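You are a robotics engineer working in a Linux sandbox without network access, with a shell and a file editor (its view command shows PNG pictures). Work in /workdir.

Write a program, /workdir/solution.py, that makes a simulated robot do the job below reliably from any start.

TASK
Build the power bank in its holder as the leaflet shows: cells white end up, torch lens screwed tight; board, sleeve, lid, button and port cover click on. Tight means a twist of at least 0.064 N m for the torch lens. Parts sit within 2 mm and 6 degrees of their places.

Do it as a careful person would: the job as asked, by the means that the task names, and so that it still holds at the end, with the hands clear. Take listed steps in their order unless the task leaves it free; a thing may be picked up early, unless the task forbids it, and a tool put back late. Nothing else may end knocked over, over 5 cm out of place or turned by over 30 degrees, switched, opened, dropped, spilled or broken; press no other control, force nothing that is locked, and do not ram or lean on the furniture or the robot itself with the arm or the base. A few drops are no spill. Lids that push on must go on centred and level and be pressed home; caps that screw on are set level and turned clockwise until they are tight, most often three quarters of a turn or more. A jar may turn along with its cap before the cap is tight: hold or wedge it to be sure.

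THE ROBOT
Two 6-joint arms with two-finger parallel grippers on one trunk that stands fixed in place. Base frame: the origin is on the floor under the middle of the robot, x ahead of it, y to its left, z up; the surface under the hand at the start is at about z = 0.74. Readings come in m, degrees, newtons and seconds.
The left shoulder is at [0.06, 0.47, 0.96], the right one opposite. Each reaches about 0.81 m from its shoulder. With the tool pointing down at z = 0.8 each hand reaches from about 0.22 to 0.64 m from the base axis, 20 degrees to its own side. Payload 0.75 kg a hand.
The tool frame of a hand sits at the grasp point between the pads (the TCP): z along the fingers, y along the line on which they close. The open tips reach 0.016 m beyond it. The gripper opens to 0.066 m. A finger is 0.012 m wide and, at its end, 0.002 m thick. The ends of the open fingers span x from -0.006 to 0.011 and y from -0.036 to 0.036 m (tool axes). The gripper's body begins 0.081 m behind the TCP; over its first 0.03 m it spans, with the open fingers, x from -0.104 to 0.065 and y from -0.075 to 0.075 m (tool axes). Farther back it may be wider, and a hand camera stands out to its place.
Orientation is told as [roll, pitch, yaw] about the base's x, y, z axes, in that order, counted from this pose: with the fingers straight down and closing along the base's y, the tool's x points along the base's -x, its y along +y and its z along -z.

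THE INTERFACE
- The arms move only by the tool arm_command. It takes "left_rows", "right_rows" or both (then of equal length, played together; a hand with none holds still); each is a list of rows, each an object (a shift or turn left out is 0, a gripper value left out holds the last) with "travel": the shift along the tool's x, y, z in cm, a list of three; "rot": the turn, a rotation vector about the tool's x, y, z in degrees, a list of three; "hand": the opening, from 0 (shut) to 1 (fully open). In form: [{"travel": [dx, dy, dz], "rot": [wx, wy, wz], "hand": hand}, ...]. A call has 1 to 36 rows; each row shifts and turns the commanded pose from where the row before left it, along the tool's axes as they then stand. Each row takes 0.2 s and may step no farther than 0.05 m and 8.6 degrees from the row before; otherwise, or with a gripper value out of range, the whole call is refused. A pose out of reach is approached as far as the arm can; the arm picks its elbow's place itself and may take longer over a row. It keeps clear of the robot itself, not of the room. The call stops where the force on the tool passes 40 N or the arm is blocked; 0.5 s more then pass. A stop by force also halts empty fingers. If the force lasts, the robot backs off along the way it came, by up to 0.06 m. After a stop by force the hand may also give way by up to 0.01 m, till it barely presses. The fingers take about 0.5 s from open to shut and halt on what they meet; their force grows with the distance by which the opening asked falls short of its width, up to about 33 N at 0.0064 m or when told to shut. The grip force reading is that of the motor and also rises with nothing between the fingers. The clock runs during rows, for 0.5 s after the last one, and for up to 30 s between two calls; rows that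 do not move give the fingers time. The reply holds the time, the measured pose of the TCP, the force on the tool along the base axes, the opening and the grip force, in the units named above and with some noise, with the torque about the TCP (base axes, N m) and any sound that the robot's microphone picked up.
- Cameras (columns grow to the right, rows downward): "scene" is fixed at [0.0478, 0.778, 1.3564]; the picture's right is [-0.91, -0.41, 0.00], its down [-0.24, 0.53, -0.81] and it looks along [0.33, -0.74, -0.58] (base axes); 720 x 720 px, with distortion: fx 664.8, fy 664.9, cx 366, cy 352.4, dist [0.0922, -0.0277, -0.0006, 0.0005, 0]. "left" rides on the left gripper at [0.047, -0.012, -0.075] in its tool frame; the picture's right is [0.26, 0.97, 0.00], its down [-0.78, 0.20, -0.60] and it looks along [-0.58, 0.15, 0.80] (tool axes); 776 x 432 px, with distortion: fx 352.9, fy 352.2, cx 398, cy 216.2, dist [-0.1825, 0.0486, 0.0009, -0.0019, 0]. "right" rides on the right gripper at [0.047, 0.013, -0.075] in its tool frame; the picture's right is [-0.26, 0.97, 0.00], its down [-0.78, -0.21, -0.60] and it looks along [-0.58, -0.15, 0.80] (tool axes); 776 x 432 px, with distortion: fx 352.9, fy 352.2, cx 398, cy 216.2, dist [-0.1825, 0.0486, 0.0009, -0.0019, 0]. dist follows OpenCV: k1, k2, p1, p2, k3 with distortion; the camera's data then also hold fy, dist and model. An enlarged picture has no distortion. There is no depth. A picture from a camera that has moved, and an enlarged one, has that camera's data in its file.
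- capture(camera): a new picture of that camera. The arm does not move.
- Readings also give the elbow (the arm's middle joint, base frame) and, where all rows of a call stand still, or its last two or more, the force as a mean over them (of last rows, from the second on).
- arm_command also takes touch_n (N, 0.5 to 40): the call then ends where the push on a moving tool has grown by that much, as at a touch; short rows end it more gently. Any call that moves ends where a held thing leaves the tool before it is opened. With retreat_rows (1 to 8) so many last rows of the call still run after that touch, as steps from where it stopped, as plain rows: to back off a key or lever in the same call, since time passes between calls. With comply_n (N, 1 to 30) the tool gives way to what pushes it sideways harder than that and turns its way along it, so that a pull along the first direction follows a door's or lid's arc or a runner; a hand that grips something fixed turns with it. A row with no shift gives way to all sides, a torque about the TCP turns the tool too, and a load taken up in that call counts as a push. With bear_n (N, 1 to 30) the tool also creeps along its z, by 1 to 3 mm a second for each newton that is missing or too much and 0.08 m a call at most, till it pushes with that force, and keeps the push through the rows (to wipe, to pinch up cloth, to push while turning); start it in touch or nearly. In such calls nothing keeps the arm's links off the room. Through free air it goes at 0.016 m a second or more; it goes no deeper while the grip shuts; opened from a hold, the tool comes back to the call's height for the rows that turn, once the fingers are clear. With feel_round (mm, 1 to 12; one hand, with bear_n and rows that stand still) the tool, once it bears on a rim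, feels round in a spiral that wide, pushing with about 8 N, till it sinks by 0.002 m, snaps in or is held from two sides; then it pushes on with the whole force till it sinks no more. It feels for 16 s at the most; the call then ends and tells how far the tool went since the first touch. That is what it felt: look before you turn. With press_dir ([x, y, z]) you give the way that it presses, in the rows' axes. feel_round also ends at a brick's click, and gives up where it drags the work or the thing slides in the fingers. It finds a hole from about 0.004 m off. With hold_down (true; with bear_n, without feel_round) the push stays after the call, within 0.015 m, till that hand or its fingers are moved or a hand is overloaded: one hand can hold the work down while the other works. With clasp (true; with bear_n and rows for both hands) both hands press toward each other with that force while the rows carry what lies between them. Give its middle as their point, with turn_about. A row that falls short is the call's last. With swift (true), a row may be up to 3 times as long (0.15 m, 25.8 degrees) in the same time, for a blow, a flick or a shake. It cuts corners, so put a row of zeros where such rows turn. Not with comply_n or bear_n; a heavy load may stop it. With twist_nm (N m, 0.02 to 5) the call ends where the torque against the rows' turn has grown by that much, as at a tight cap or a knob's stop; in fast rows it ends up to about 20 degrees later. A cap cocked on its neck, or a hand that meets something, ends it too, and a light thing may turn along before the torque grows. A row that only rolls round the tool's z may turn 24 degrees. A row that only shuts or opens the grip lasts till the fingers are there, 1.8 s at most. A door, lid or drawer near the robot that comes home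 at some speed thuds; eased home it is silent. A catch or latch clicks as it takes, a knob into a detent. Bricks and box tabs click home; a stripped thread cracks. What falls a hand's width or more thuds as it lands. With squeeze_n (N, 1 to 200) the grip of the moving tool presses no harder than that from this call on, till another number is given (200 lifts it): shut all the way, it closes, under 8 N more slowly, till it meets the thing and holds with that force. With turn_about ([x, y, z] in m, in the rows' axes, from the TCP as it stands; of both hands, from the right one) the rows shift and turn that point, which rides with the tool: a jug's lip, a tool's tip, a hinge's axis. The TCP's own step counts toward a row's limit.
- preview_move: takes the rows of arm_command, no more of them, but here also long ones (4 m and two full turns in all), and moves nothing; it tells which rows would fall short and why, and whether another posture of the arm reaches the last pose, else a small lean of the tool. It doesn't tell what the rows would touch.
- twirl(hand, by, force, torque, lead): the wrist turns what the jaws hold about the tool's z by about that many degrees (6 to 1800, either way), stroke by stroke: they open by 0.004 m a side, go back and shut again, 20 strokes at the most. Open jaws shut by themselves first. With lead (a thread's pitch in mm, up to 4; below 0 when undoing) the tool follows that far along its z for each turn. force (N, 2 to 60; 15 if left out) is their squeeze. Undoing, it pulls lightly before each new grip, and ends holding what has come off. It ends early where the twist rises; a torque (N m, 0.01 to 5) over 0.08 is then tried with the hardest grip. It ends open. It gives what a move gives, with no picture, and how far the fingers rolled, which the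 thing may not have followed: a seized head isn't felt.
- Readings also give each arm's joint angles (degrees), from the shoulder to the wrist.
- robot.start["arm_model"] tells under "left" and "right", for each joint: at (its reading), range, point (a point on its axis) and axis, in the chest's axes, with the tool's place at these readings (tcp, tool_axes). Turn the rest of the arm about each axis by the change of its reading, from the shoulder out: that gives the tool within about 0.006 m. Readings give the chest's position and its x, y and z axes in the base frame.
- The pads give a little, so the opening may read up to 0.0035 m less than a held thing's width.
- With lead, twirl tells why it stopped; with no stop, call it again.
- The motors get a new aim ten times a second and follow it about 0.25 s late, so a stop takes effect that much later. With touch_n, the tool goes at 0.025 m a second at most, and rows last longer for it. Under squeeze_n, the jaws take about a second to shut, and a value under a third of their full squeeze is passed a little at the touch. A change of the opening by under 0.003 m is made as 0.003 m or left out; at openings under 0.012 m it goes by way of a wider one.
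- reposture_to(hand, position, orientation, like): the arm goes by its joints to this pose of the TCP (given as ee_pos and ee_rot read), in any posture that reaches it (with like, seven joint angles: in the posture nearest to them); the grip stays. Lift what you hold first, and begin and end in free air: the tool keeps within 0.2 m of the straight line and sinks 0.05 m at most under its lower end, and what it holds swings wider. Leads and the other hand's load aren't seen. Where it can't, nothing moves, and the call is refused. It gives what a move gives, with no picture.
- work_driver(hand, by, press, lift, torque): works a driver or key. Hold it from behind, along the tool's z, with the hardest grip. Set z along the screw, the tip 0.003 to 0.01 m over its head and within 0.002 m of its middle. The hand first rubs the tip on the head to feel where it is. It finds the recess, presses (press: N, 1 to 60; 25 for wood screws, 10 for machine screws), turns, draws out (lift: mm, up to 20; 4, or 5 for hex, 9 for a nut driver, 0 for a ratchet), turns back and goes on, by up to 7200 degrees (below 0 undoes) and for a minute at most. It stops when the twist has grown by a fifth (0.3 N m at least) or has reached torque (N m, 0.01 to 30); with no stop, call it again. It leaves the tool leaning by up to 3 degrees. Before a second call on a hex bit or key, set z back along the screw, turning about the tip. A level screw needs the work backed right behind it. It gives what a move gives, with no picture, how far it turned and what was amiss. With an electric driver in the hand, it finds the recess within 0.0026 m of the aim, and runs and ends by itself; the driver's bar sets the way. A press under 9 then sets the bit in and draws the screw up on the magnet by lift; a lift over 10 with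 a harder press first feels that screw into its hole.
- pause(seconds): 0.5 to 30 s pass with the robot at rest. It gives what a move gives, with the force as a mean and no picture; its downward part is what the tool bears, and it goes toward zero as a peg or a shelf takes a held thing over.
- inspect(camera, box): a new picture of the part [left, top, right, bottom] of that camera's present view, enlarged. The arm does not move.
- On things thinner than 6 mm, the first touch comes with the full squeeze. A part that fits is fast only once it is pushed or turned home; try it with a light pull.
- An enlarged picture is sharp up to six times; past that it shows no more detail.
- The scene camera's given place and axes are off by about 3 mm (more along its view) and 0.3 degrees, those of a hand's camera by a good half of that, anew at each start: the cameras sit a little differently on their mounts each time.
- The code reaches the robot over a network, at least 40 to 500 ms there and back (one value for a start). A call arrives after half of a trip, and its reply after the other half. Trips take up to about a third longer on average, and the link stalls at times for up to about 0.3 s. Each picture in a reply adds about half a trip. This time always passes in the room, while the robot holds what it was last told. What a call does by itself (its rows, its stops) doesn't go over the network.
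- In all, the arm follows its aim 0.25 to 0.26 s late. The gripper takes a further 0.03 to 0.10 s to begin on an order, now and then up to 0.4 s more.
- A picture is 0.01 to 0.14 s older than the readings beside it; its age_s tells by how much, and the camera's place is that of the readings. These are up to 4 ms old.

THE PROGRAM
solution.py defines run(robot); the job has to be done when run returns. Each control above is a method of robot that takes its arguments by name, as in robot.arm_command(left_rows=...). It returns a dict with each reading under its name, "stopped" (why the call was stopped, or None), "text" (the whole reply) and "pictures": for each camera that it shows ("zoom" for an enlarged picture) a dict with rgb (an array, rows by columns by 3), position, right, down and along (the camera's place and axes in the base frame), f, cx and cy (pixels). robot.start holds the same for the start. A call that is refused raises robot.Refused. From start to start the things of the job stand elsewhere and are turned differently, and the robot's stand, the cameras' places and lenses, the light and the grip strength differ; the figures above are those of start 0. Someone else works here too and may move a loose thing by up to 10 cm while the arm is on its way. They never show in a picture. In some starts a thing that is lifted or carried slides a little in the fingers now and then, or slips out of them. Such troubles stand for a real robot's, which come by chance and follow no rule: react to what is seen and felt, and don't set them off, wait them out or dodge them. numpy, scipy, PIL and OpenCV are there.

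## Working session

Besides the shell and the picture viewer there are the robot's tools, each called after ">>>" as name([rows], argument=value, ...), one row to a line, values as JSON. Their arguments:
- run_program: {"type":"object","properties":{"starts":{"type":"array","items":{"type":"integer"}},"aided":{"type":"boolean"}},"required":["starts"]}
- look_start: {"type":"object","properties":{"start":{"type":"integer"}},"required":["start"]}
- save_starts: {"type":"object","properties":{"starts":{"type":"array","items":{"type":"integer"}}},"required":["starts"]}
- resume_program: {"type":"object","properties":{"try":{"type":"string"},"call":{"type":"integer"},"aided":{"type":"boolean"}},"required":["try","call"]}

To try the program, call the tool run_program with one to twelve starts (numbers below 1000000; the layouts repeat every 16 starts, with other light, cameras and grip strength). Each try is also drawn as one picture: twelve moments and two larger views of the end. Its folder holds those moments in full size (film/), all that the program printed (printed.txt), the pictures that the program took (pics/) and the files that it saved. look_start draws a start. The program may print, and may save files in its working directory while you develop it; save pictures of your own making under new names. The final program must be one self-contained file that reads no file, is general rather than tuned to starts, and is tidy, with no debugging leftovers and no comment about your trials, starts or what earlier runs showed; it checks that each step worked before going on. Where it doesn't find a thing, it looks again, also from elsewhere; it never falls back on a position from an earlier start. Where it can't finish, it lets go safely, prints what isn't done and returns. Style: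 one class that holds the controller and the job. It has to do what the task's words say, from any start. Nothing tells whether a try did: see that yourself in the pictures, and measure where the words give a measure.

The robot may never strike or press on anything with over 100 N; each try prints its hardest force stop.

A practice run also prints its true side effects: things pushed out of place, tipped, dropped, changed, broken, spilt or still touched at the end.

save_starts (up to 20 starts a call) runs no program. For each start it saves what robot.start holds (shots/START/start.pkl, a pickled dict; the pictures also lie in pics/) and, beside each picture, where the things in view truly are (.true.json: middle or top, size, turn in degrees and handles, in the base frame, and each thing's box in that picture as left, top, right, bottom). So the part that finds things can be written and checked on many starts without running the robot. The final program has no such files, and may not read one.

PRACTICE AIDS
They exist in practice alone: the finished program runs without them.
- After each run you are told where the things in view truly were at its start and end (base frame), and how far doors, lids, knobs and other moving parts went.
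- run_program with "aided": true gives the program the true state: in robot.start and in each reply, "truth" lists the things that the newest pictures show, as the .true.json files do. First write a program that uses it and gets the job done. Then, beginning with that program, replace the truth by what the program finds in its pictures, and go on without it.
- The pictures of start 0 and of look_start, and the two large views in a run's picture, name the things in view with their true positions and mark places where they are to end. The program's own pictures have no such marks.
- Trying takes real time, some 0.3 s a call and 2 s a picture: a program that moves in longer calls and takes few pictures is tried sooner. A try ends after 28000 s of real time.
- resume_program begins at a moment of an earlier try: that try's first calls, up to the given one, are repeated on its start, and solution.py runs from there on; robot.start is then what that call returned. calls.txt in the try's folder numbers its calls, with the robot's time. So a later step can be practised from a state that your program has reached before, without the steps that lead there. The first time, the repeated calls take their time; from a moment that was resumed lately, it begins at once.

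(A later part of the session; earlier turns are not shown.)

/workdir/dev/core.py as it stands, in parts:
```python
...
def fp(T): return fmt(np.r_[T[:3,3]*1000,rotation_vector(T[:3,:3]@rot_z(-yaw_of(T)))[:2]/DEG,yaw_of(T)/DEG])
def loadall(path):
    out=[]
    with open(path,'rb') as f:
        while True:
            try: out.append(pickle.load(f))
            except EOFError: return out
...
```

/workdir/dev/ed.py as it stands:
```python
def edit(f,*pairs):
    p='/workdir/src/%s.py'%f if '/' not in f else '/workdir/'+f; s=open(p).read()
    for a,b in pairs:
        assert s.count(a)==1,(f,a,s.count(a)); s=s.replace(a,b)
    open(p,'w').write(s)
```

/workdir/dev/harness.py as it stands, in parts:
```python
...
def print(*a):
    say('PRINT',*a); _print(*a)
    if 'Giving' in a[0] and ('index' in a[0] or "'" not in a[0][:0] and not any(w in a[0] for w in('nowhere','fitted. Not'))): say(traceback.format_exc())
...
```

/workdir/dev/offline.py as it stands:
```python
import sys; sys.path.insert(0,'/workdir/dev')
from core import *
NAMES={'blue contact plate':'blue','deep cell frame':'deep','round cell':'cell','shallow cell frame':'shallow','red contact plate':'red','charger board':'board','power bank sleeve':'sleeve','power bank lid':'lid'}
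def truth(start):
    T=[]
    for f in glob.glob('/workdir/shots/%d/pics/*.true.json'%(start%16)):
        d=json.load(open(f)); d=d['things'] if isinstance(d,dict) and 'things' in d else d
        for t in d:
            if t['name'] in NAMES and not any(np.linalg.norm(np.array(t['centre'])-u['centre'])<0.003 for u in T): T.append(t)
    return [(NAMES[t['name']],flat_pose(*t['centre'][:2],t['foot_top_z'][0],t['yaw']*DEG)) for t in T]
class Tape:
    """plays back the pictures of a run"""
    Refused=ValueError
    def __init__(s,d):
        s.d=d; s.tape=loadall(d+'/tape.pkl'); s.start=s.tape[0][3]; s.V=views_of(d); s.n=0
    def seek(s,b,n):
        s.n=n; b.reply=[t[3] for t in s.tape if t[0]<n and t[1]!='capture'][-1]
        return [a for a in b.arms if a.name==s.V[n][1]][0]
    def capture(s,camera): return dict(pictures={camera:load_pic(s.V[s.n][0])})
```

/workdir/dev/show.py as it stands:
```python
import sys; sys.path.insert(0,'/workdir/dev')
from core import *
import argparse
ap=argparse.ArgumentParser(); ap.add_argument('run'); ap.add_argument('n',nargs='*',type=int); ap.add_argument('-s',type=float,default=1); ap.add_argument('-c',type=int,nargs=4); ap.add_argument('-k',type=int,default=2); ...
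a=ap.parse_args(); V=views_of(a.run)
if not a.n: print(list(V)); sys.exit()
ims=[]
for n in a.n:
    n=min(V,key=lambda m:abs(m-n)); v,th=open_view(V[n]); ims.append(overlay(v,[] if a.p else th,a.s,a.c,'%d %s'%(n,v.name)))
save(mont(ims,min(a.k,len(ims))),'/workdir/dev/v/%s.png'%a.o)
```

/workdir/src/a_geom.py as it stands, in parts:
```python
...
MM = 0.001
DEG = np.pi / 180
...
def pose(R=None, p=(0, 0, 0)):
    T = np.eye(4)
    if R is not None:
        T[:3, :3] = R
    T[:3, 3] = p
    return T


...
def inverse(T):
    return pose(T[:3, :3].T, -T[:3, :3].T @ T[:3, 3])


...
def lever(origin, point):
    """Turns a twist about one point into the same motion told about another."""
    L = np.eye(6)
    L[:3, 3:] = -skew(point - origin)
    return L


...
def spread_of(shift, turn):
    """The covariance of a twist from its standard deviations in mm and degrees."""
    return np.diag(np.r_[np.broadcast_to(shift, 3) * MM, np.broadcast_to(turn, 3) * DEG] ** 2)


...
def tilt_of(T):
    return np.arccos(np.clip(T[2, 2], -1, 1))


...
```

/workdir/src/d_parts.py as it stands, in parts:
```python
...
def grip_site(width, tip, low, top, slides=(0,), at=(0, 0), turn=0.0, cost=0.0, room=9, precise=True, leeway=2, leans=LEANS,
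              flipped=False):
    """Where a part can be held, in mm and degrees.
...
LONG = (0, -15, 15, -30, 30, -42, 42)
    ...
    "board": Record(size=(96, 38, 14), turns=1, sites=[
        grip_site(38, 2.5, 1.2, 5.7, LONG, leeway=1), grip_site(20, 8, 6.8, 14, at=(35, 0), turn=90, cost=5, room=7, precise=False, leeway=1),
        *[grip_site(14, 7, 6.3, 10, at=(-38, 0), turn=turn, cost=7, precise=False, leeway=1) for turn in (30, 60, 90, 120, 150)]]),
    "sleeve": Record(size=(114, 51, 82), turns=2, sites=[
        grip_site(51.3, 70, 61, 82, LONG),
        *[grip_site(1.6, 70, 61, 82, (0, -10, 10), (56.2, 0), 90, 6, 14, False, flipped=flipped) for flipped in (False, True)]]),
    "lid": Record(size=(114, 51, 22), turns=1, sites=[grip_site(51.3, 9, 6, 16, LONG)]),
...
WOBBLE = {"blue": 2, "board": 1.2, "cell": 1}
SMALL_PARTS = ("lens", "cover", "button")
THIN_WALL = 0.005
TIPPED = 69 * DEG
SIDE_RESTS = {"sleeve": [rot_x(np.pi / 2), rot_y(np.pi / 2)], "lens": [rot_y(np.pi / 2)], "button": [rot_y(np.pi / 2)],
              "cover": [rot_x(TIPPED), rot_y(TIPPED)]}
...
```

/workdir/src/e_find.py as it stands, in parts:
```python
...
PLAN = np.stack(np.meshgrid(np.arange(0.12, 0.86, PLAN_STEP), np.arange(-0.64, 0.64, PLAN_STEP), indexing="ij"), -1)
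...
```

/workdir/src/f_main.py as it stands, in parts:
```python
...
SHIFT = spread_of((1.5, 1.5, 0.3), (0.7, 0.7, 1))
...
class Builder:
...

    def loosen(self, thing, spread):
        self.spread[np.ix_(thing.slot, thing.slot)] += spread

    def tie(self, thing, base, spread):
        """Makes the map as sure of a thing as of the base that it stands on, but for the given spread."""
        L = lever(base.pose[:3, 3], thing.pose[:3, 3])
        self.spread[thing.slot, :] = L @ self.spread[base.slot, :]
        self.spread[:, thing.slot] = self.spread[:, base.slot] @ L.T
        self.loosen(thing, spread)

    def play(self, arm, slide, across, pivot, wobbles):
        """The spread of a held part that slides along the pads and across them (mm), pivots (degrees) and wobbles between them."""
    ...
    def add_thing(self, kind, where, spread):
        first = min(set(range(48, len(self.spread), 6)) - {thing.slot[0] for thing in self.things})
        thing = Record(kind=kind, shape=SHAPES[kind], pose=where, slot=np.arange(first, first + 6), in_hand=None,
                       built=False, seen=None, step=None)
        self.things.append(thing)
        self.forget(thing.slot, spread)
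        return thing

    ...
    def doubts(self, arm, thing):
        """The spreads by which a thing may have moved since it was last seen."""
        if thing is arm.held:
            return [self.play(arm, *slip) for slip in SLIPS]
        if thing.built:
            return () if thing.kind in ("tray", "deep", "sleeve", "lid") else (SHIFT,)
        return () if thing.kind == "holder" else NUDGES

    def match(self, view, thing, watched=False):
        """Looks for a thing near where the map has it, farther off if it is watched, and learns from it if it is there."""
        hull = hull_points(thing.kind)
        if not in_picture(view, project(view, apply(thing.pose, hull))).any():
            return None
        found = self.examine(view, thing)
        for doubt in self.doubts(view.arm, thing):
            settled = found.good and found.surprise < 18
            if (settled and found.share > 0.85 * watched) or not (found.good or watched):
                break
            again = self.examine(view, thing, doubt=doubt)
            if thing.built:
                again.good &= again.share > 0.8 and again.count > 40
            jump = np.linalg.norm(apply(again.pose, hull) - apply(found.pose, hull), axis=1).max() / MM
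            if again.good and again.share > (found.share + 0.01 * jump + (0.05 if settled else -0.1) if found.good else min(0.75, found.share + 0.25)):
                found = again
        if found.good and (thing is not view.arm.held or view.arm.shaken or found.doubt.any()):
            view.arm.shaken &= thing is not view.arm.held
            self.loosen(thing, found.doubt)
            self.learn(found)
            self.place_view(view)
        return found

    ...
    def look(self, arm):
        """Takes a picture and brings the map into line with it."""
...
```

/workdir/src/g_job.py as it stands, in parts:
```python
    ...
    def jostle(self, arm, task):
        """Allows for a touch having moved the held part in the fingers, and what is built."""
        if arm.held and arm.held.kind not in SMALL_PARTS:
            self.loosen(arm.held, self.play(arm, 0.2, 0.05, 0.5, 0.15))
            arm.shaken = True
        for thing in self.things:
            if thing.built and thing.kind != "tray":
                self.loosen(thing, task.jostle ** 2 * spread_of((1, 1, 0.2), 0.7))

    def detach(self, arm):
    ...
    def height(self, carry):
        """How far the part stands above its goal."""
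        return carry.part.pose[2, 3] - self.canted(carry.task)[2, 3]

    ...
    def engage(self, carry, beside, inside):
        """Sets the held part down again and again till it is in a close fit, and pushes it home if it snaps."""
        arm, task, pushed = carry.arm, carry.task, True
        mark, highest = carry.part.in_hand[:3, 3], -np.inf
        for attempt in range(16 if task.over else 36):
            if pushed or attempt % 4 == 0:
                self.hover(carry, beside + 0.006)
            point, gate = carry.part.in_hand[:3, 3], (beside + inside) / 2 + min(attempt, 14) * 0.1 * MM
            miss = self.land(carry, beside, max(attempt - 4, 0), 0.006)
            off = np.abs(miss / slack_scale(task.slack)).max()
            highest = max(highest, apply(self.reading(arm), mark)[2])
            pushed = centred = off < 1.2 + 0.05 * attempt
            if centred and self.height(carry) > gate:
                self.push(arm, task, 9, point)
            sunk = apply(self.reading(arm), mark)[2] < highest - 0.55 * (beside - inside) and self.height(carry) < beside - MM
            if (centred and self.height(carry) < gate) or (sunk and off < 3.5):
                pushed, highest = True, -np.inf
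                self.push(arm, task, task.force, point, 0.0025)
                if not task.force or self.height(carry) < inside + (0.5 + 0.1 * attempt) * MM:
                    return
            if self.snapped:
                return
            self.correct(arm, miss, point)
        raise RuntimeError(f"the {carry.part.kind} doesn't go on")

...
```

```bash
cd /workdir; grep -n "REL shallow\|REL red\|REL board\|SEC board\|PLAN board\|PLAN red" runs/035_start112/log.txt runs/035_start115/log.txt | cut -c14-170; python3 dev/show.py runs/035_start112 405 417 428 435 446 448 -s 1.3 -c 160 30 660 380 -k 2
```

```text
t112/log.txt:202:367 624s REL shallow [0.3 -0.4 -0.2 0.6 -0.2 0.0] 
t112/log.txt:203:367 624s PLAN red [424.9 -58.3 750.5 0.0 0.1 91.1] left direct cost 5.2 lean -24 at [5.0 0.0 7.3] cpu 0.3
t112/log.txt:205:373 646s PLAN red [424.9 -58.3 750.5 0.0 0.1 91.1] left direct cost 5.0 lean 16 at [5.0 0.0 7.0] cpu 0.3
t112/log.txt:217:394 681s REL red [-1.0 -0.2 0.2 -0.0 -0.5 0.1] 
t112/log.txt:218:394 681s PLAN board [513.0 -56.5 746.6 0.1 -0.4 -88.8] right direct cost 6.5 lean -40 at [30.0 0.0 4.0] cpu 0.5
t112/log.txt:220:401 705s PLAN board [513.0 -56.5 746.6 0.1 -0.4 -88.8] right direct cost 6.5 lean -40 at [30.0 0.0 4.0] cpu 0.5
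t112/log.txt:241:428 744s REL board [2.3 -3.8 -3.1 0.3 -0.8 -0.0] 
t112/log.txt:242:428 744s PLAN board [470.1 96.0 818.8 -0.8 -0.3 -90.2] left direct cost 1.2 lean 0 at [0.0 0.0 4.0] cpu 0.5
t112/log.txt:244:435 765s PLAN board [468.4 97.9 816.9 -0.3 0.9 -90.2] left direct cost 11.1 lean 0 at [0.0 0.0 4.0] cpu 1.5
t112/log.txt:255:452 804s PLAN board [471.8 97.7 822.2] axis [-0.44  0.    0.9 ] left direct cost 6.7 lean -16 at [0.0 0.0 3.9] cpu 0.5
t112/log.txt:272:474 840s REL board [-0.6 -0.7 -0.0 -0.1 0.0 0.1] snapped
t112/log.txt:273:474 840s SEC board True [-0.6 -0.7 -0.0 -0.1 0.0 0.1]
t115/log.txt:201:369 592s REL shallow [0.3 -0.3 -0.4 0.0 -0.2 0.2] 
t115/log.txt:202:369 592s PLAN red [419.1 -109.7 750.4 0.0 0.0 98.5] right direct cost 3.8 lean 32 at [5.0 0.0 7.3] cpu 0.3
t115/log.txt:204:372 596s PLAN red [419.1 -109.7 750.4 0.0 0.0 98.5] right direct cost 3.8 lean 32 at [5.0 0.0 7.3] cpu 0.2
t115/log.txt:216:392 625s REL red [0.5 0.4 0.6 0.3 -0.2 -0.0] 
t115/log.txt:217:392 625s PLAN board [484.6 -121.6 744.9 1.2 -7.8 110.6] right direct cost 7.3 lean 24 at [30.0 0.0 4.0] cpu 0.7
t115/log.txt:219:395 629s PLAN board [484.6 -121.6 744.9 1.2 -7.8 110.6] right direct cost 7.3 lean 24 at [30.0 0.0 4.0] cpu 0.7
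t115/log.txt:237:429 688s REL board [-0.0 1.8 -4.4 -0.8 0.1 -0.3] 
t115/log.txt:257:464 760s PLAN board [476.8 56.4 822.9] axis [0.47 0.01 0.88] left direct cost 15.0 lean 32 at [-0.0 0.0 4.0] cpu 1.0
t115/log.txt:259:467 774s PLAN board [476.9 56.2 822.2] axis [0.47 0.01 0.88] left direct cost 15.0 lean 32 at [-0.0 0.0 4.0] cpu 1.0
t115/log.txt:278:491 808s REL board [-0.7 -0.9 -0.3 0.2 0.1 -0.1] snapped
t115/log.txt:279:491 808s SEC board True [-0.7 -0.9 -0.3 0.2 0.1 -0.1]
```

View /workdir/dev/v/a.png

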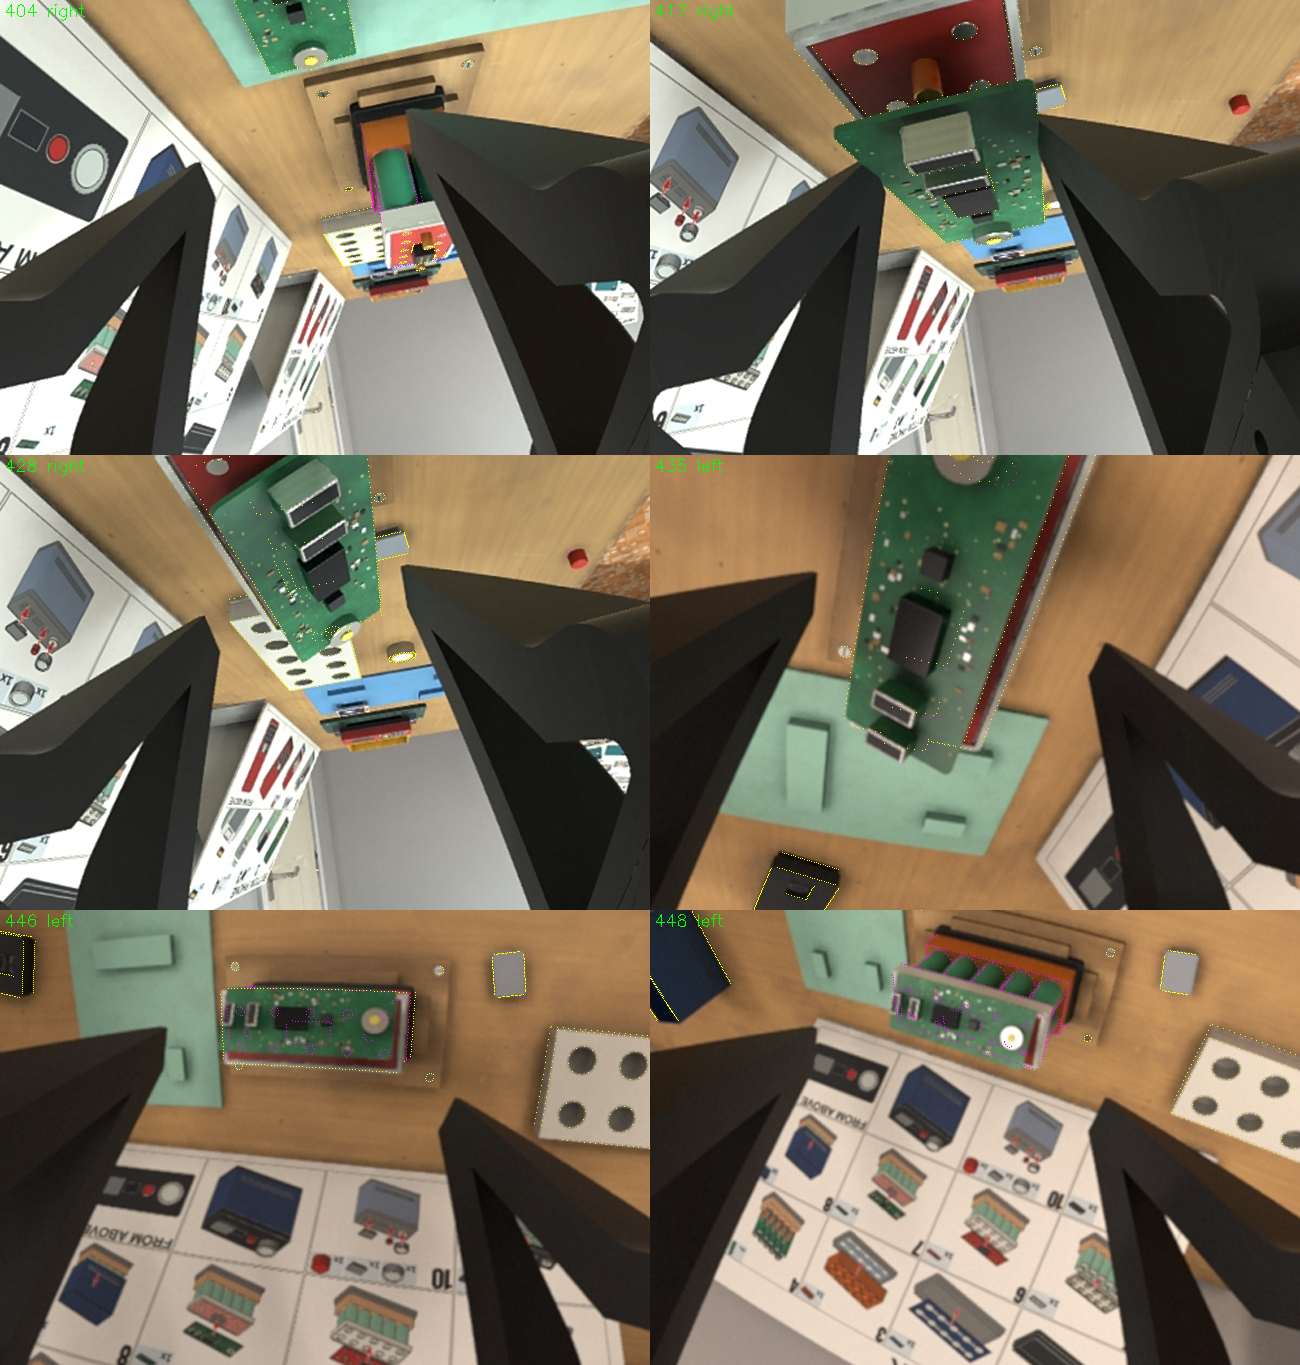

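```bash
cd /workdir; cat > dev/l3.py <<'EOF'
import sys,glob,re
from collections import defaultdict
for kind in sys.argv[1:]:
  print('==',kind); st=defaultdict(list)
  for d in sorted(glob.glob('/workdir/runs/03[0125]_start*')+glob.glob('/workdir/runs/029_*')):
    try: L=open(d+'/log.txt').read().split('\n')
    except FileNotFoundError: continue
    plan=None; n=None
    for l in L:
        m=re.match(r'(\d+) \d+s PLAN (\w+) .*?(left|right) (direct|relay).*lean (-?\d+) at \[(\S+) ',l)
        if m: plan=m; continue
        m=re.match(r'(\d+) \d+s attach (\w+)',l)
        if m and m.group(2)==kind and plan and plan.group(2)==kind and plan.group(4)=='direct': n=int(m.group(1))
        m=re.match(r'(\d+) \d+s REL (\w+) \[(.*)\] ?(\w*)',l)
        if n and (m and m.group(2)==kind or l.startswith('PRINT')):
            ok=m and (m.group(4)=='snapped' or kind in('deep','shallow','blue','red') and abs(float(m.group(3).split()[2]))<1.6)
            st[abs(round(float(plan.group(6))))].append('%s%s(%s,%s)'%('' if ok else 'X',d[-12:].split('_')[0][-2:]+':'+d.split('start')[1],plan.group(5),int(m.group(1))-n if m else 'err')); n=None
  for k in sorted(st): print(k,'%d/%d bad'%(sum(x[0]=='X' for x in st[k]),len(st[k])),' '.join(x for x in st[k] if x[0]=='X' or k>20)[:700])
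EOF
python3 dev/l3.py board lid sleeve shallow deep blue
```

```text
== board
0 3/20 bad X35:123(24,16) X35:123(24,22) X35:123(24,20)
15 0/13 bad 
30 9/9 bad X31:82(-48,18) X31:83(24,19) X31:91(-40,17) X32:107(-40,14) X32:99(24,18) X35:112(-40,18) X35:114(-48,17) X35:115(24,17) X35:123(-40,19)
== lid
0 0/13 bad 
15 2/15 bad X31:84(32,71) X32:106(32,19)
42 3/3 bad X31:86(32,33) X32:102(32,17) X35:118(32,16)
== sleeve
0 5/23 bad X31:82(40,err) X31:87(48,err) X31:88(16,err) X32:97(16,29) X32:98(40,31)
15 5/17 bad X31:82(-32,err) X31:87(48,err) X31:87(-48,err) X32:103(48,err) X35:116(40,48)
30 4/5 bad X31:87(48,err) X31:87(-48,err) X32:103(40,err) 32:105(40,30) X35:121(40,38)
42 5/5 bad X32:103(-40,err) X32:103(40,err) X32:103(-40,err) X32:103(40,err) X32:103(-40,err)
== shallow
0 0/12 bad 
15 0/15 bad 
30 0/6 bad 31:86(40,13) 31:87(40,12) 31:90(-32,12) 32:102(40,17) 35:118(40,14) 35:121(40,15)
42 0/1 bad 32:105(40,14)
== deep
0 3/26 bad X31:85(0,20) X31:88(-8,err) X32:99(8,err)
15 1/8 bad X31:84(-32,14)
30 0/1 bad 35:122(16,13)
42 0/3 bad 31:87(24,15) 32:103(24,14) 35:119(24,15)
== blue
0 0/6 bad 
15 1/27 bad X31:81(16,13)
47 0/3 bad 31:87(24,33) 32:103(24,20) 35:119(24,19)
```

```bash
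cd /workdir; python3 dev/show.py runs/035_start123 452 455 469 486 516 689 -s 1.3 -c 160 30 660 380 -k 2; awk '/^686 .*PLAN/,0' runs/035_start123/log.txt | head -20 | cut -c1-140; python3 - <<'EOF'
import sys; sys.path.insert(0,'/workdir/dev')
from core import *
for n,name,P,w,m,th in loadall('/workdir/runs/035_start123/views.pkl'):
    if 445<n<720:
        k={a:b for a,b,c,e in th}; H=inverse(k['holder'])
        if n in(452,455,469,471,483,486,498,513,516,524,537,569,598,628,655,686,689,692,697,708): print(n,*[(a,fp(H@k[a])) for a in('shallow','red','board')])
EOF
```

```text
686 1102s PLAN board [581.1 155.5 824.3 -5.2 0.4 -91.5] left direct cost 2.0 lean 24 at [0.0 0.0 4.0] cpu 0.4
689 1109s look l red:61/0.54/8 board:207/0.89/1 
691 1111s look l red:35/0.40/2 board:197/0.88/7 
692 1114s steer 1 [-0.4 0.8 0.9 -0.1 0.0 0.0]
693 1115s attach board width 36.9 27.7
695 1116s look l red?:1/0.00/0 board:166/0.91/0 hand[-0.0 0.1 0.2 -0.4 0.2 -0.1]
698 1120s look l red?:0/0.00/0 board:166/0.87/1 hand[-0.0 0.1 0.2 -0.4 0.2 -0.1]
700 1122s look l red?:0/0.00/0 board:166/0.90/0 hand[-0.0 0.1 0.2 -0.4 0.2 -0.1]
    f 701 [0.1 -0.1 -0.2 -0.2 0.2 -0.1] F [-1.9 1.6 2.7]
   push 32
    p 702 [-0.0 0.1 -0.5] F [1.4 -0.6 9.3]
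    p 703 [-0.4 0.3 -1.1] F [-1.0 1.5 14.6]
   ! 704 ['heard: snap']
    p 704 [-0.2 0.1 -2.2] F [0.2 -0.6 21.0]
    p 705 [-0.1 -0.1 -1.3] F [-2.7 1.1 4.6]
    f 706 [0.3 -0.4 -1.3 -0.2 0.2 -0.1] F [1.0 -0.3 -0.1]
708 1133s look l red?:6/0.00/0 board:207/0.94/1 
708 1133s REL board [0.1 0.3 -1.3 -0.1 0.0 -0.1] snapped
708 1133s SEC board True [0.1 0.3 -1.3 -0.1 0.0 -0.1]
708 1133s PLAN sleeve [723.7 -165.5 739.5 0.0 0.3 2.5] right relay [403.4 160.0 740.0 0.0 0.0 75.0] cost 14.0 lean 48 at [15.0 -0.0 72.7] cp
452 ('shallow', '[-0.9 -0.8 66.7 -0.4 -0.1 -0.1]') ('red', '[-1.2 -0.8 77.0 -1.2 -0.5 -0.0]') ('board', '[299.1 -138.2 -0.4 0.4 0.2 30.4]')
455 ('shallow', '[-0.9 -0.8 66.9 -0.4 -0.2 -0.1]') ('red', '[-1.3 -0.8 76.3 -0.2 -0.0 0.1]') ('board', '[299.1 -138.2 -0.4 0.4 0.2 30.4]')
469 ('shallow', '[-0.8 -0.8 66.9 -0.3 -0.1 -0.1]') ('red', '[-1.4 -0.8 76.3 -0.2 -0.0 0.1]') ('board', '[-3.8 -0.4 101.0 0.1 0.2 0.2]')
471 ('shallow', '[-0.8 -0.8 66.9 -0.3 -0.1 -0.1]') ('red', '[-3.2 -0.8 76.8 0.0 1.0 0.1]') ('board', '[-4.0 -0.4 90.5 -0.2 0.4 0.2]')
483 ('shallow', '[-0.7 -0.4 66.9 -0.4 -0.1 -0.3]') ('red', '[-3.2 -0.7 76.9 0.0 0.6 0.2]') ('board', '[-3.2 0.4 83.9 -0.0 -4.4 0.7]')
486 ('shallow', '[-0.7 -0.4 66.9 -0.4 -0.3 -0.1]') ('red', '[-3.4 -0.1 76.9 -0.0 0.6 0.2]') ('board', '[-4.5 0.3 84.3 0.0 -4.6 0.8]')
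498 ('shallow', '[-0.7 -0.3 66.9 -0.4 -0.3 -0.1]') ('red', '[-3.4 -0.1 76.9 -0.0 0.6 0.1]') ('board', '[-4.9 -0.1 84.4 0.1 -4.9 0.7]')
513 ('shallow', '[-0.8 -0.4 66.9 -0.3 -0.3 -0.1]') ('red', '[-3.4 -0.3 76.9 -0.0 0.6 0.1]') ('board', '[-5.8 -1.3 84.5 0.2 -4.8 0.9]')
516 ('shallow', '[-0.9 -0.4 66.8 -0.3 -0.2 -0.1]') ('red', '[-3.4 -0.3 76.9 -0.0 0.6 0.1]') ('board', '[-6.0 -1.3 84.2 0.1 -5.0 0.7]')
524 ('shallow', '[-0.9 -0.5 66.8 -0.2 -0.2 -0.0]') ('red', '[-3.4 -0.4 76.9 -0.0 0.6 0.1]') ('board', '[-4.6 0.1 91.6 -0.1 0.1 0.1]')
537 ('shallow', '[-0.6 -0.8 66.9 -0.2 -0.0 -0.3]') ('red', '[-3.6 -0.4 77.0 -0.0 -0.2 -0.0]') ('board', '[-4.4 -0.1 83.9 0.2 -4.9 0.2]')
569 ('shallow', '[-0.4 -1.0 66.8 0.1 -0.0 -0.3]') ('red', '[-3.9 -1.1 77.0 0.0 -0.1 -0.2]') ('board', '[-5.6 -2.2 84.4 0.2 -4.9 0.9]')
598 ('shallow', '[-0.1 -0.7 66.8 0.1 0.1 -0.1]') ('red', '[-4.2 -1.1 77.1 0.0 -1.1 -0.4]') ('board', '[-4.7 -0.7 84.0 -0.1 -5.2 -0.7]')
628 ('shallow', '[-0.1 -0.8 66.8 0.0 -0.0 0.0]') ('red', '[-4.2 -1.0 77.1 -0.0 -1.2 -0.2]') ('board', '[-6.5 -2.1 84.1 0.1 -5.2 0.5]')
655 ('shallow', '[-0.4 -1.2 66.8 0.0 0.3 0.3]') ('red', '[-4.6 -1.1 77.1 -0.0 -2.4 -0.4]') ('board', '[-5.6 -1.6 83.9 -0.1 -5.3 -0.3]')
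686 ('shallow', '[-0.7 -1.3 66.7 0.1 0.3 0.3]') ('red', '[-2.2 -1.5 77.3 -0.3 -2.8 -0.7]') ('board', '[-7.1 -2.4 84.3 -0.3 -5.1 -1.3]')
689 ('shallow', '[-0.7 -1.3 66.8 -0.0 0.3 0.2]') ('red', '[-1.1 -1.3 77.0 0.1 -1.9 -0.3]') ('board', '[-7.2 -2.3 84.2 -0.3 -5.4 -1.5]')
708 ('shallow', '[-0.8 -1.3 66.5 -0.3 -0.0 0.1]') ('red', '[-1.0 -1.4 77.1 -0.1 -1.9 -0.3]') ('board', '[-1.3 -1.0 81.4 -0.1 0.1 -0.5]')
```

View /workdir/dev/v/a.png

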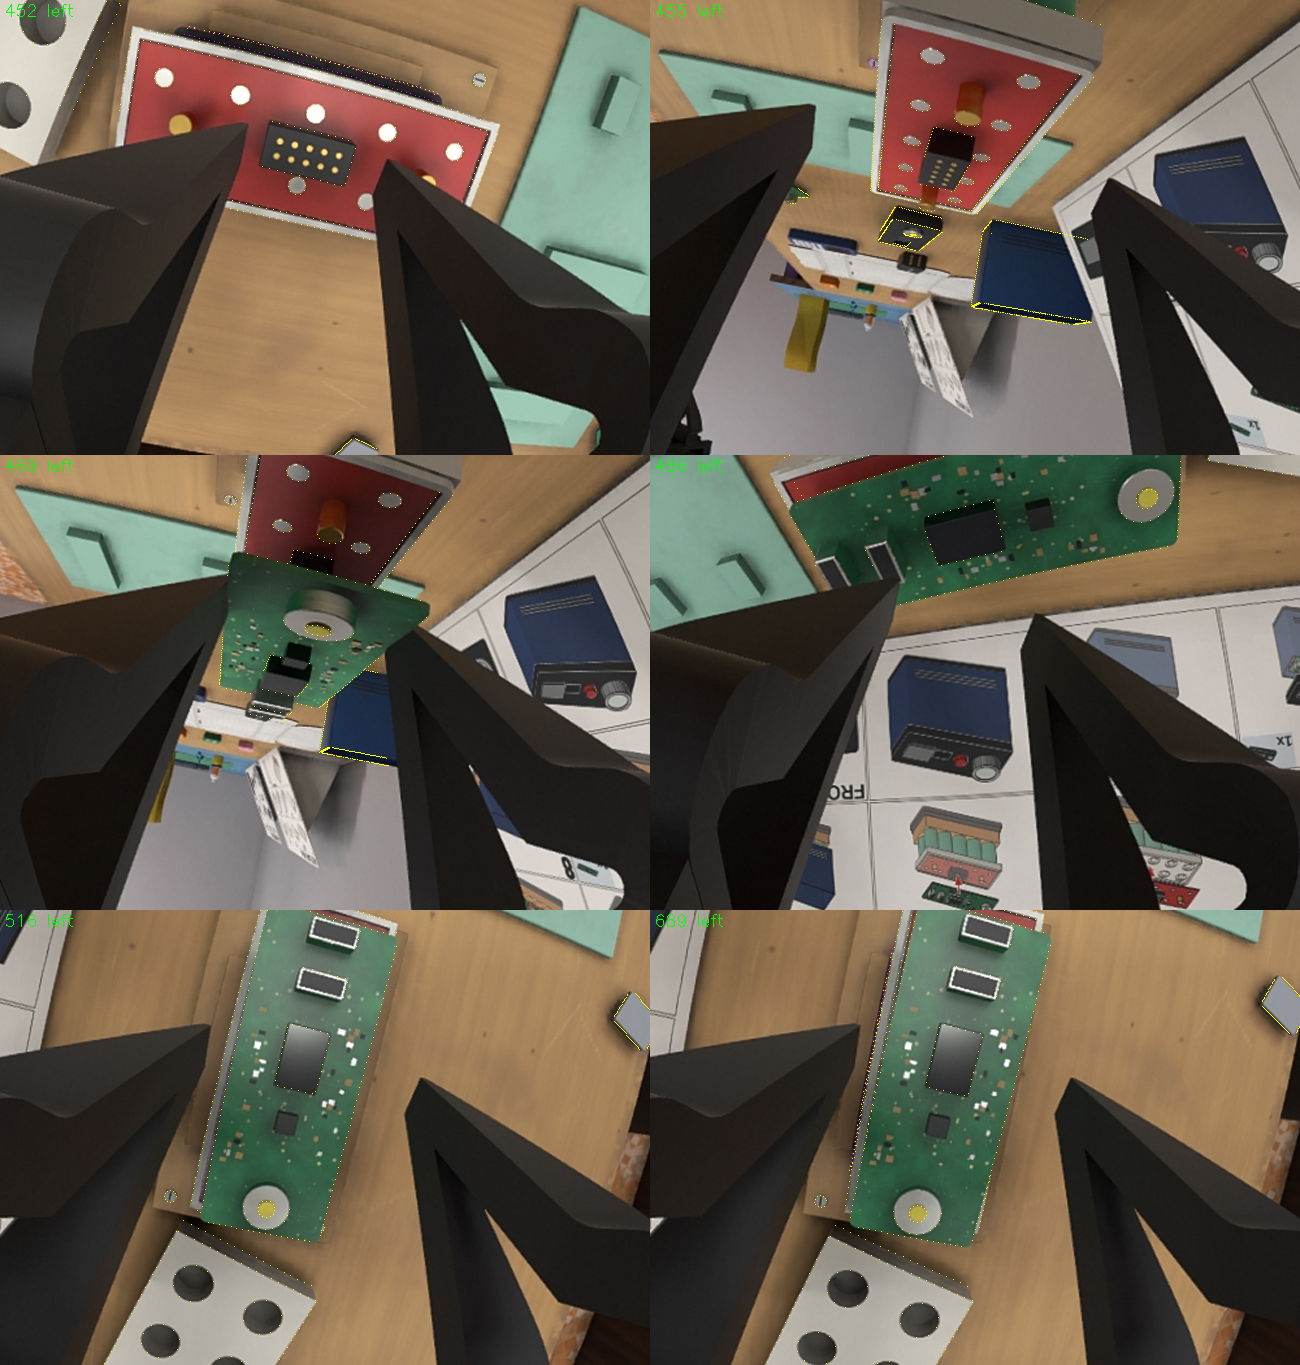

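```bash
cd /workdir; cat > /tmp/e.py <<'EOF'
import sys; sys.path.insert(0,'/workdir/dev'); from ed import edit
edit('f_main',
('''    def loosen(self, thing, spread):
        self.spread[np.ix_(thing.slot, thing.slot)] += spread
''','''    def loosen(self, thing, spread):
        """Allows for a thing having moved, and with it what is built on it."""
        moved = [thing] + [other for other in self.things if other.built and other.kind in RIDERS.get(thing.kind, ())]
        L = np.vstack([lever(thing.pose[:3, 3], other.pose[:3, 3]) for other in moved])
        slots = np.concatenate([other.slot for other in moved])
        self.spread[np.ix_(slots, slots)] += L @ spread @ L.T
'''),
('''        self.loosen(thing, spread)

    def play''','''        self.loosen(thing, spread)

    def play'''),
('''built=False, seen=None, step=None)''','''built=False, touched=False, seen=None, step=None)'''),
('''            return () if thing.kind in ("tray", "deep", "sleeve", "lid") else (SHIFT,)''',
 '''            return (SHIFT,) if thing.touched and thing.kind in SWAYING else ()'''),
('''            view.arm.shaken &= thing is not view.arm.held
''','''            view.arm.shaken &= thing is not view.arm.held
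            thing.touched &= found.share < 0.8 or found.count < 80
'''))
edit('d_parts',
('''SMALL_PARTS = ("lens", "cover", "button")
''','''SMALL_PARTS = ("lens", "cover", "button")
SWAYING = ("blue", "cell", "shallow")
RIDERS = {"shallow": ("red", "board"), "red": ("board",), "sleeve": ("lid", *SMALL_PARTS), "lid": SMALL_PARTS}
'''),
('''        grip_site(38, 2.5, 1.2, 5.7, LONG, leeway=1), grip_site(20''','''        grip_site(38, 2.5, 1.2, 5.7, LONG[:3], leeway=1), grip_site(38, 2.5, 1.2, 5.7, LONG[3:], precise=False, leeway=1),
        grip_site(20'''),
('''        grip_site(51.3, 70, 61, 82, LONG),
''','''        grip_site(51.3, 70, 61, 82, LONG[:5]), grip_site(51.3, 70, 61, 82, LONG[5:], precise=False),
'''))
edit('g_job',
('''            if thing.built and thing.kind != "tray":
                self.loosen(thing, task.jostle ** 2 * spread_of((1, 1, 0.2), 0.7))
''','''            if thing.built and thing.kind != "tray" and task.jostle:
                thing.touched = True
                self.loosen(thing, (task.jostle if thing.kind in SWAYING else 0.12) ** 2 * spread_of((1, 1, 0.2), 0.7))
'''),
('''                if not task.force or self.height(carry) < inside + (0.5 + 0.1 * attempt) * MM:
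                    return
''','''                if not task.force:
                    return
                if not self.snapped and self.height(carry) < inside + (0.5 + 0.1 * attempt) * MM:
                    self.look(arm)
                    if tilt_of(carry.part.pose) < 3 * DEG:
                        return
'''))
EOF
python3 /tmp/e.py; grep -n "jostle" src/*.py | cut -c1-170; cat dev/p1.py | head -50
```

```text
src/d_parts.py:168:def recipe(slack, rim=None, seat=None, leave=0.0, force=0, spot=None, cants=(0,), over=None, jostle=0.25):
src/d_parts.py:174:    over holds a part that it has to pass first, with the height of that, and jostle is how far a touch moves what is built.
src/d_parts.py:179:                  cants=cants, cant=0.0, jostle=jostle, tips=False)
src/d_parts.py:183:    "table": recipe((3, 2, 1.5, 4), seat=(0, 0), jostle=0),
src/d_parts.py:184:    "tip": recipe((4, 3, 2, 5), jostle=0),
src/d_parts.py:191:    "sleeve": recipe((0.6, 1.2, 0.6, 0.5), rim=22, seat=(5.7, 1.5), force=32, over=("shallow", 65.5), jostle=1),
src/g_job.py:174:    def jostle(self, arm, task):
src/g_job.py:180:            if thing.built and thing.kind != "tray" and task.jostle:
src/g_job.py:182:                self.loosen(thing, (task.jostle if thing.kind in SWAYING else 0.12) ** 2 * spread_of((1, 1, 0.2), 0.7))
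src/g_job.py:295:        self.jostle(arm, carry.task)
src/g_job.py:304:            self.jostle(arm, carry.task)
src/g_job.py:378:        self.jostle(arm, task)
import sys,time; sys.path.insert(0,'/workdir/dev')
from offline import *
def world(s):
    Builder.anchor=lambda *a:None; b=Builder(Record(start=pickle.load(open('/workdir/shots/%d/start.pkl'%s,'rb'))))
    T=truth(s); d={k:P for k,P in T}; H=d['red'][:2,3]+(0.04,0.165)
    h=b.add_thing('holder',flat_pose(*H,TABLE,-np.pi/2),np.eye(6)); b.fixtures+=fixtures_round(h.pose); h.shape=BARE_HOLDER; b.add_thing('tray',h.pose,np.eye(6)).built=True
    for k,P in T: b.add_thing(k,P,np.eye(6))
    for k,p in(('lid',(0.45,-0.42)),('lens',(0.3,0.4)),('cover',(0.3,0.45)),('button',(0.25,0.4))): b.add_thing(k,flat_pose(*p,TABLE,0.5),np.eye(6))
    rel=PLAN-H; b.bare=(rel[...,0]>-0.21)&(rel[...,0]<0.11)&~((rel[...,0]<0.1)&(np.abs(rel[...,1]+0.165)<0.08))
    return b
if __name__=='__main__':
  for s in map(int,sys.argv[1:]):
    b=world(s); out=[]; c0=time.process_time()
    for kind,base,at in STEPS:
        if not any(not t.built for t in b.all_of(kind)): continue
        task=Record(base=b.all_of(base)[0],offset=pose(None,np.array(at)*MM),**vars(RECIPES[kind])); part=b.loose_parts(kind,task)[0]; txt=kind[:3]
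        for hop in range(9):
            c=b.plan(part,task)
            if not c: txt+=' NONE'; c=Record(task=task,part=part)
            else: txt+=' %s%.0f/%.0f'%(c.arm.name[0].upper(),c.grip.lean/DEG,c.cost)+('c%.0f'%(c.task.cant/DEG) if c.task.cant else '')+('*' if not c.grip.precise else '')+(c.part.kind[:3] if c.part is not part else '')
            c.part.pose=b.goal(c.task)
            if c.task.base: break
        part.built=True
        if kind!='cell' or 'NONE' in txt or hop: out.append(txt)
    print(s,'|'.join(out),'cpu %.0f'%(time.process_time()-c0),flush=True)
```

```bash
cd /workdir; ls; cat mk.sh; cat dev/cap.py; wc -l src/*.py
```

```text
__pycache__
dev
mk.sh
old
pics
runs
shots
solution.py
src
start0
#!/bin/bash
# usage: mk.sh dev/files...
cd /workdir; cat src/a_geom.py src/b_shapes.py src/c_vision.py src/d_parts.py $(ls src/e_*.py 2>/dev/null) src/f_main.py src/g_job.py "$@" > solution.py; python3 -m py_compile solution.py
CAP[0]=2300
   208 src/a_geom.py
   181 src/b_shapes.py
   286 src/c_vision.py
   204 src/d_parts.py
   163 src/e_find.py
   670 src/f_main.py
   684 src/g_job.py
  2396 total
```

```bash
cd /workdir; ./mk.sh dev/harness.py dev/cap.py; time python3 dev/dry.py 0 2>&1 | tail -30
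```

```text
The power bank is built.
0.0 0.0 0.0 0.0 0.0]
595 794s PLAN button [250.0 400.0 740.0 0.0 0.0 28.6] left direct cost 1.9 lean 8 at [-0.0 -0.0 6.9] cpu 0.3
598 797s look l lid:50/1.00/0 button:50/1.00/0 
598 797s PLAN button [250.0 400.0 740.0 0.0 0.0 28.6] left direct cost 1.9 lean 8 at [-0.0 -0.0 6.9] cpu 0.3
602 806s look l lid:50/1.00/0 button:50/1.00/0 
604 807s look l lid:50/1.00/0 button:50/1.00/0 
606 809s look l lid:50/1.00/0 button:50/1.00/0 
607 810s steer 1 [-0.0 -0.0 -0.0 0.0 -0.0 -0.0]
608 811s attach button width 11.6 0.1
610 813s look l lid:50/1.00/0 button:50/1.00/0 hand[0.0 0.0 0.0 0.0 0.0 0.0]
614 822s look l lid:50/1.00/0 button:50/1.00/0 hand[0.0 0.0 0.0 0.0 0.0 0.0]
616 823s look l lid:50/1.00/0 button:50/1.00/0 hand[0.0 0.0 0.0 0.0 0.0 0.0]
    f 617 [-0.9 -1.0 -2.0 -0.5 0.4 30.0] F [-0.4 0.1 -0.2]
    f 618 [-0.5 -0.4 -2.0 -0.5 0.4 30.0] F [-0.4 0.1 -0.2]
   push 26
    p 619 [-2.6 1.7 -10.1] F [-0.4 0.1 -0.2]
    p 620 [-3.3 2.0 -13.9] F [-0.4 0.1 -0.2]
    p 621 [0.6 -0.4 -0.0] F [-0.4 0.1 -0.2]
    f 622 [-0.0 0.2 -2.0 -0.5 0.4 30.0] F [-0.4 0.1 -0.2]
624 832s look l lid:50/1.00/0 button:50/1.00/0 
624 832s REL button [0.0 0.0 0.0 0.0 0.0 0.0] snapped
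624 832s SEC button True [0.0 0.0 0.0 0.0 0.0 0.0]
PRINT The power bank is built.
left err [0.0 0.0 0.0 0.0 0.0 0.0] [0.0 0.0 0.0 0.0 0.0 0.0] [0.0 0.0 0.0 0.0 0.0 0.0] [0.0 0.0 0.0 0.0 0.0 0.0]
right err [0.0 0.0 0.0 0.0 0.0 0.0] [0.0 0.0 0.0 0.0 0.0 0.0] [0.0 0.0 0.0 0.0 0.0 0.0] [0.0 0.0 0.0 0.0 0.0 0.0]
627 841s END cpu 27

real	0m26.309s
user	0m27.335s
sys	0m0.247s
```

```bash
cd /workdir; for l in 7 3 11; do python3 dev/dry.py $l 2>&1 | grep -E "PRINT|END|Error|Trace" ; done; cat dev/p1.py
```

```text
AttributeError: 'types.SimpleNamespace' object has no attribute 'good'
897 1260s END cpu 83
PRINT The power bank is built.
603 802s END cpu 24
PRINT The power bank is built.
708 986s END cpu 18
import sys,time; sys.path.insert(0,'/workdir/dev')
from offline import *
def world(s):
    Builder.anchor=lambda *a:None; b=Builder(Record(start=pickle.load(open('/workdir/shots/%d/start.pkl'%s,'rb'))))
    T=truth(s); d={k:P for k,P in T}; H=d['red'][:2,3]+(0.04,0.165)
    h=b.add_thing('holder',flat_pose(*H,TABLE,-np.pi/2),np.eye(6)); b.fixtures+=fixtures_round(h.pose); h.shape=BARE_HOLDER; b.add_thing('tray',h.pose,np.eye(6)).built=True
    for k,P in T: b.add_thing(k,P,np.eye(6))
    for k,p in(('lid',(0.45,-0.42)),('lens',(0.3,0.4)),('cover',(0.3,0.45)),('button',(0.25,0.4))): b.add_thing(k,flat_pose(*p,TABLE,0.5),np.eye(6))
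    rel=PLAN-H; b.bare=(rel[...,0]>-0.21)&(rel[...,0]<0.11)&~((rel[...,0]<0.1)&(np.abs(rel[...,1]+0.165)<0.08))
    return b
if __name__=='__main__':
  for s in map(int,sys.argv[1:]):
    b=world(s); out=[]; c0=time.process_time()
    for kind,base,at in STEPS:
        if not any(not t.built for t in b.all_of(kind)): continue
        task=Record(base=b.all_of(base)[0],offset=pose(None,np.array(at)*MM),**vars(RECIPES[kind])); part=b.loose_parts(kind,task)[0]; txt=kind[:3]
        for hop in range(9):
            c=b.plan(part,task)
            if not c: txt+=' NONE'; c=Record(task=task,part=part)
            else: txt+=' %s%.0f/%.0f'%(c.arm.name[0].upper(),c.grip.lean/DEG,c.cost)+('c%.0f'%(c.task.cant/DEG) if c.task.cant else '')+('*' if not c.grip.precise else '')+(c.part.kind[:3] if c.part is not part else '')
            c.part.pose=b.goal(c.task)
            if c.task.base: break
        part.built=True
        if kind!='cell' or 'NONE' in txt or hop: out.append(txt)
    print(s,'|'.join(out),'cpu %.0f'%(time.process_time()-c0),flush=True)
```

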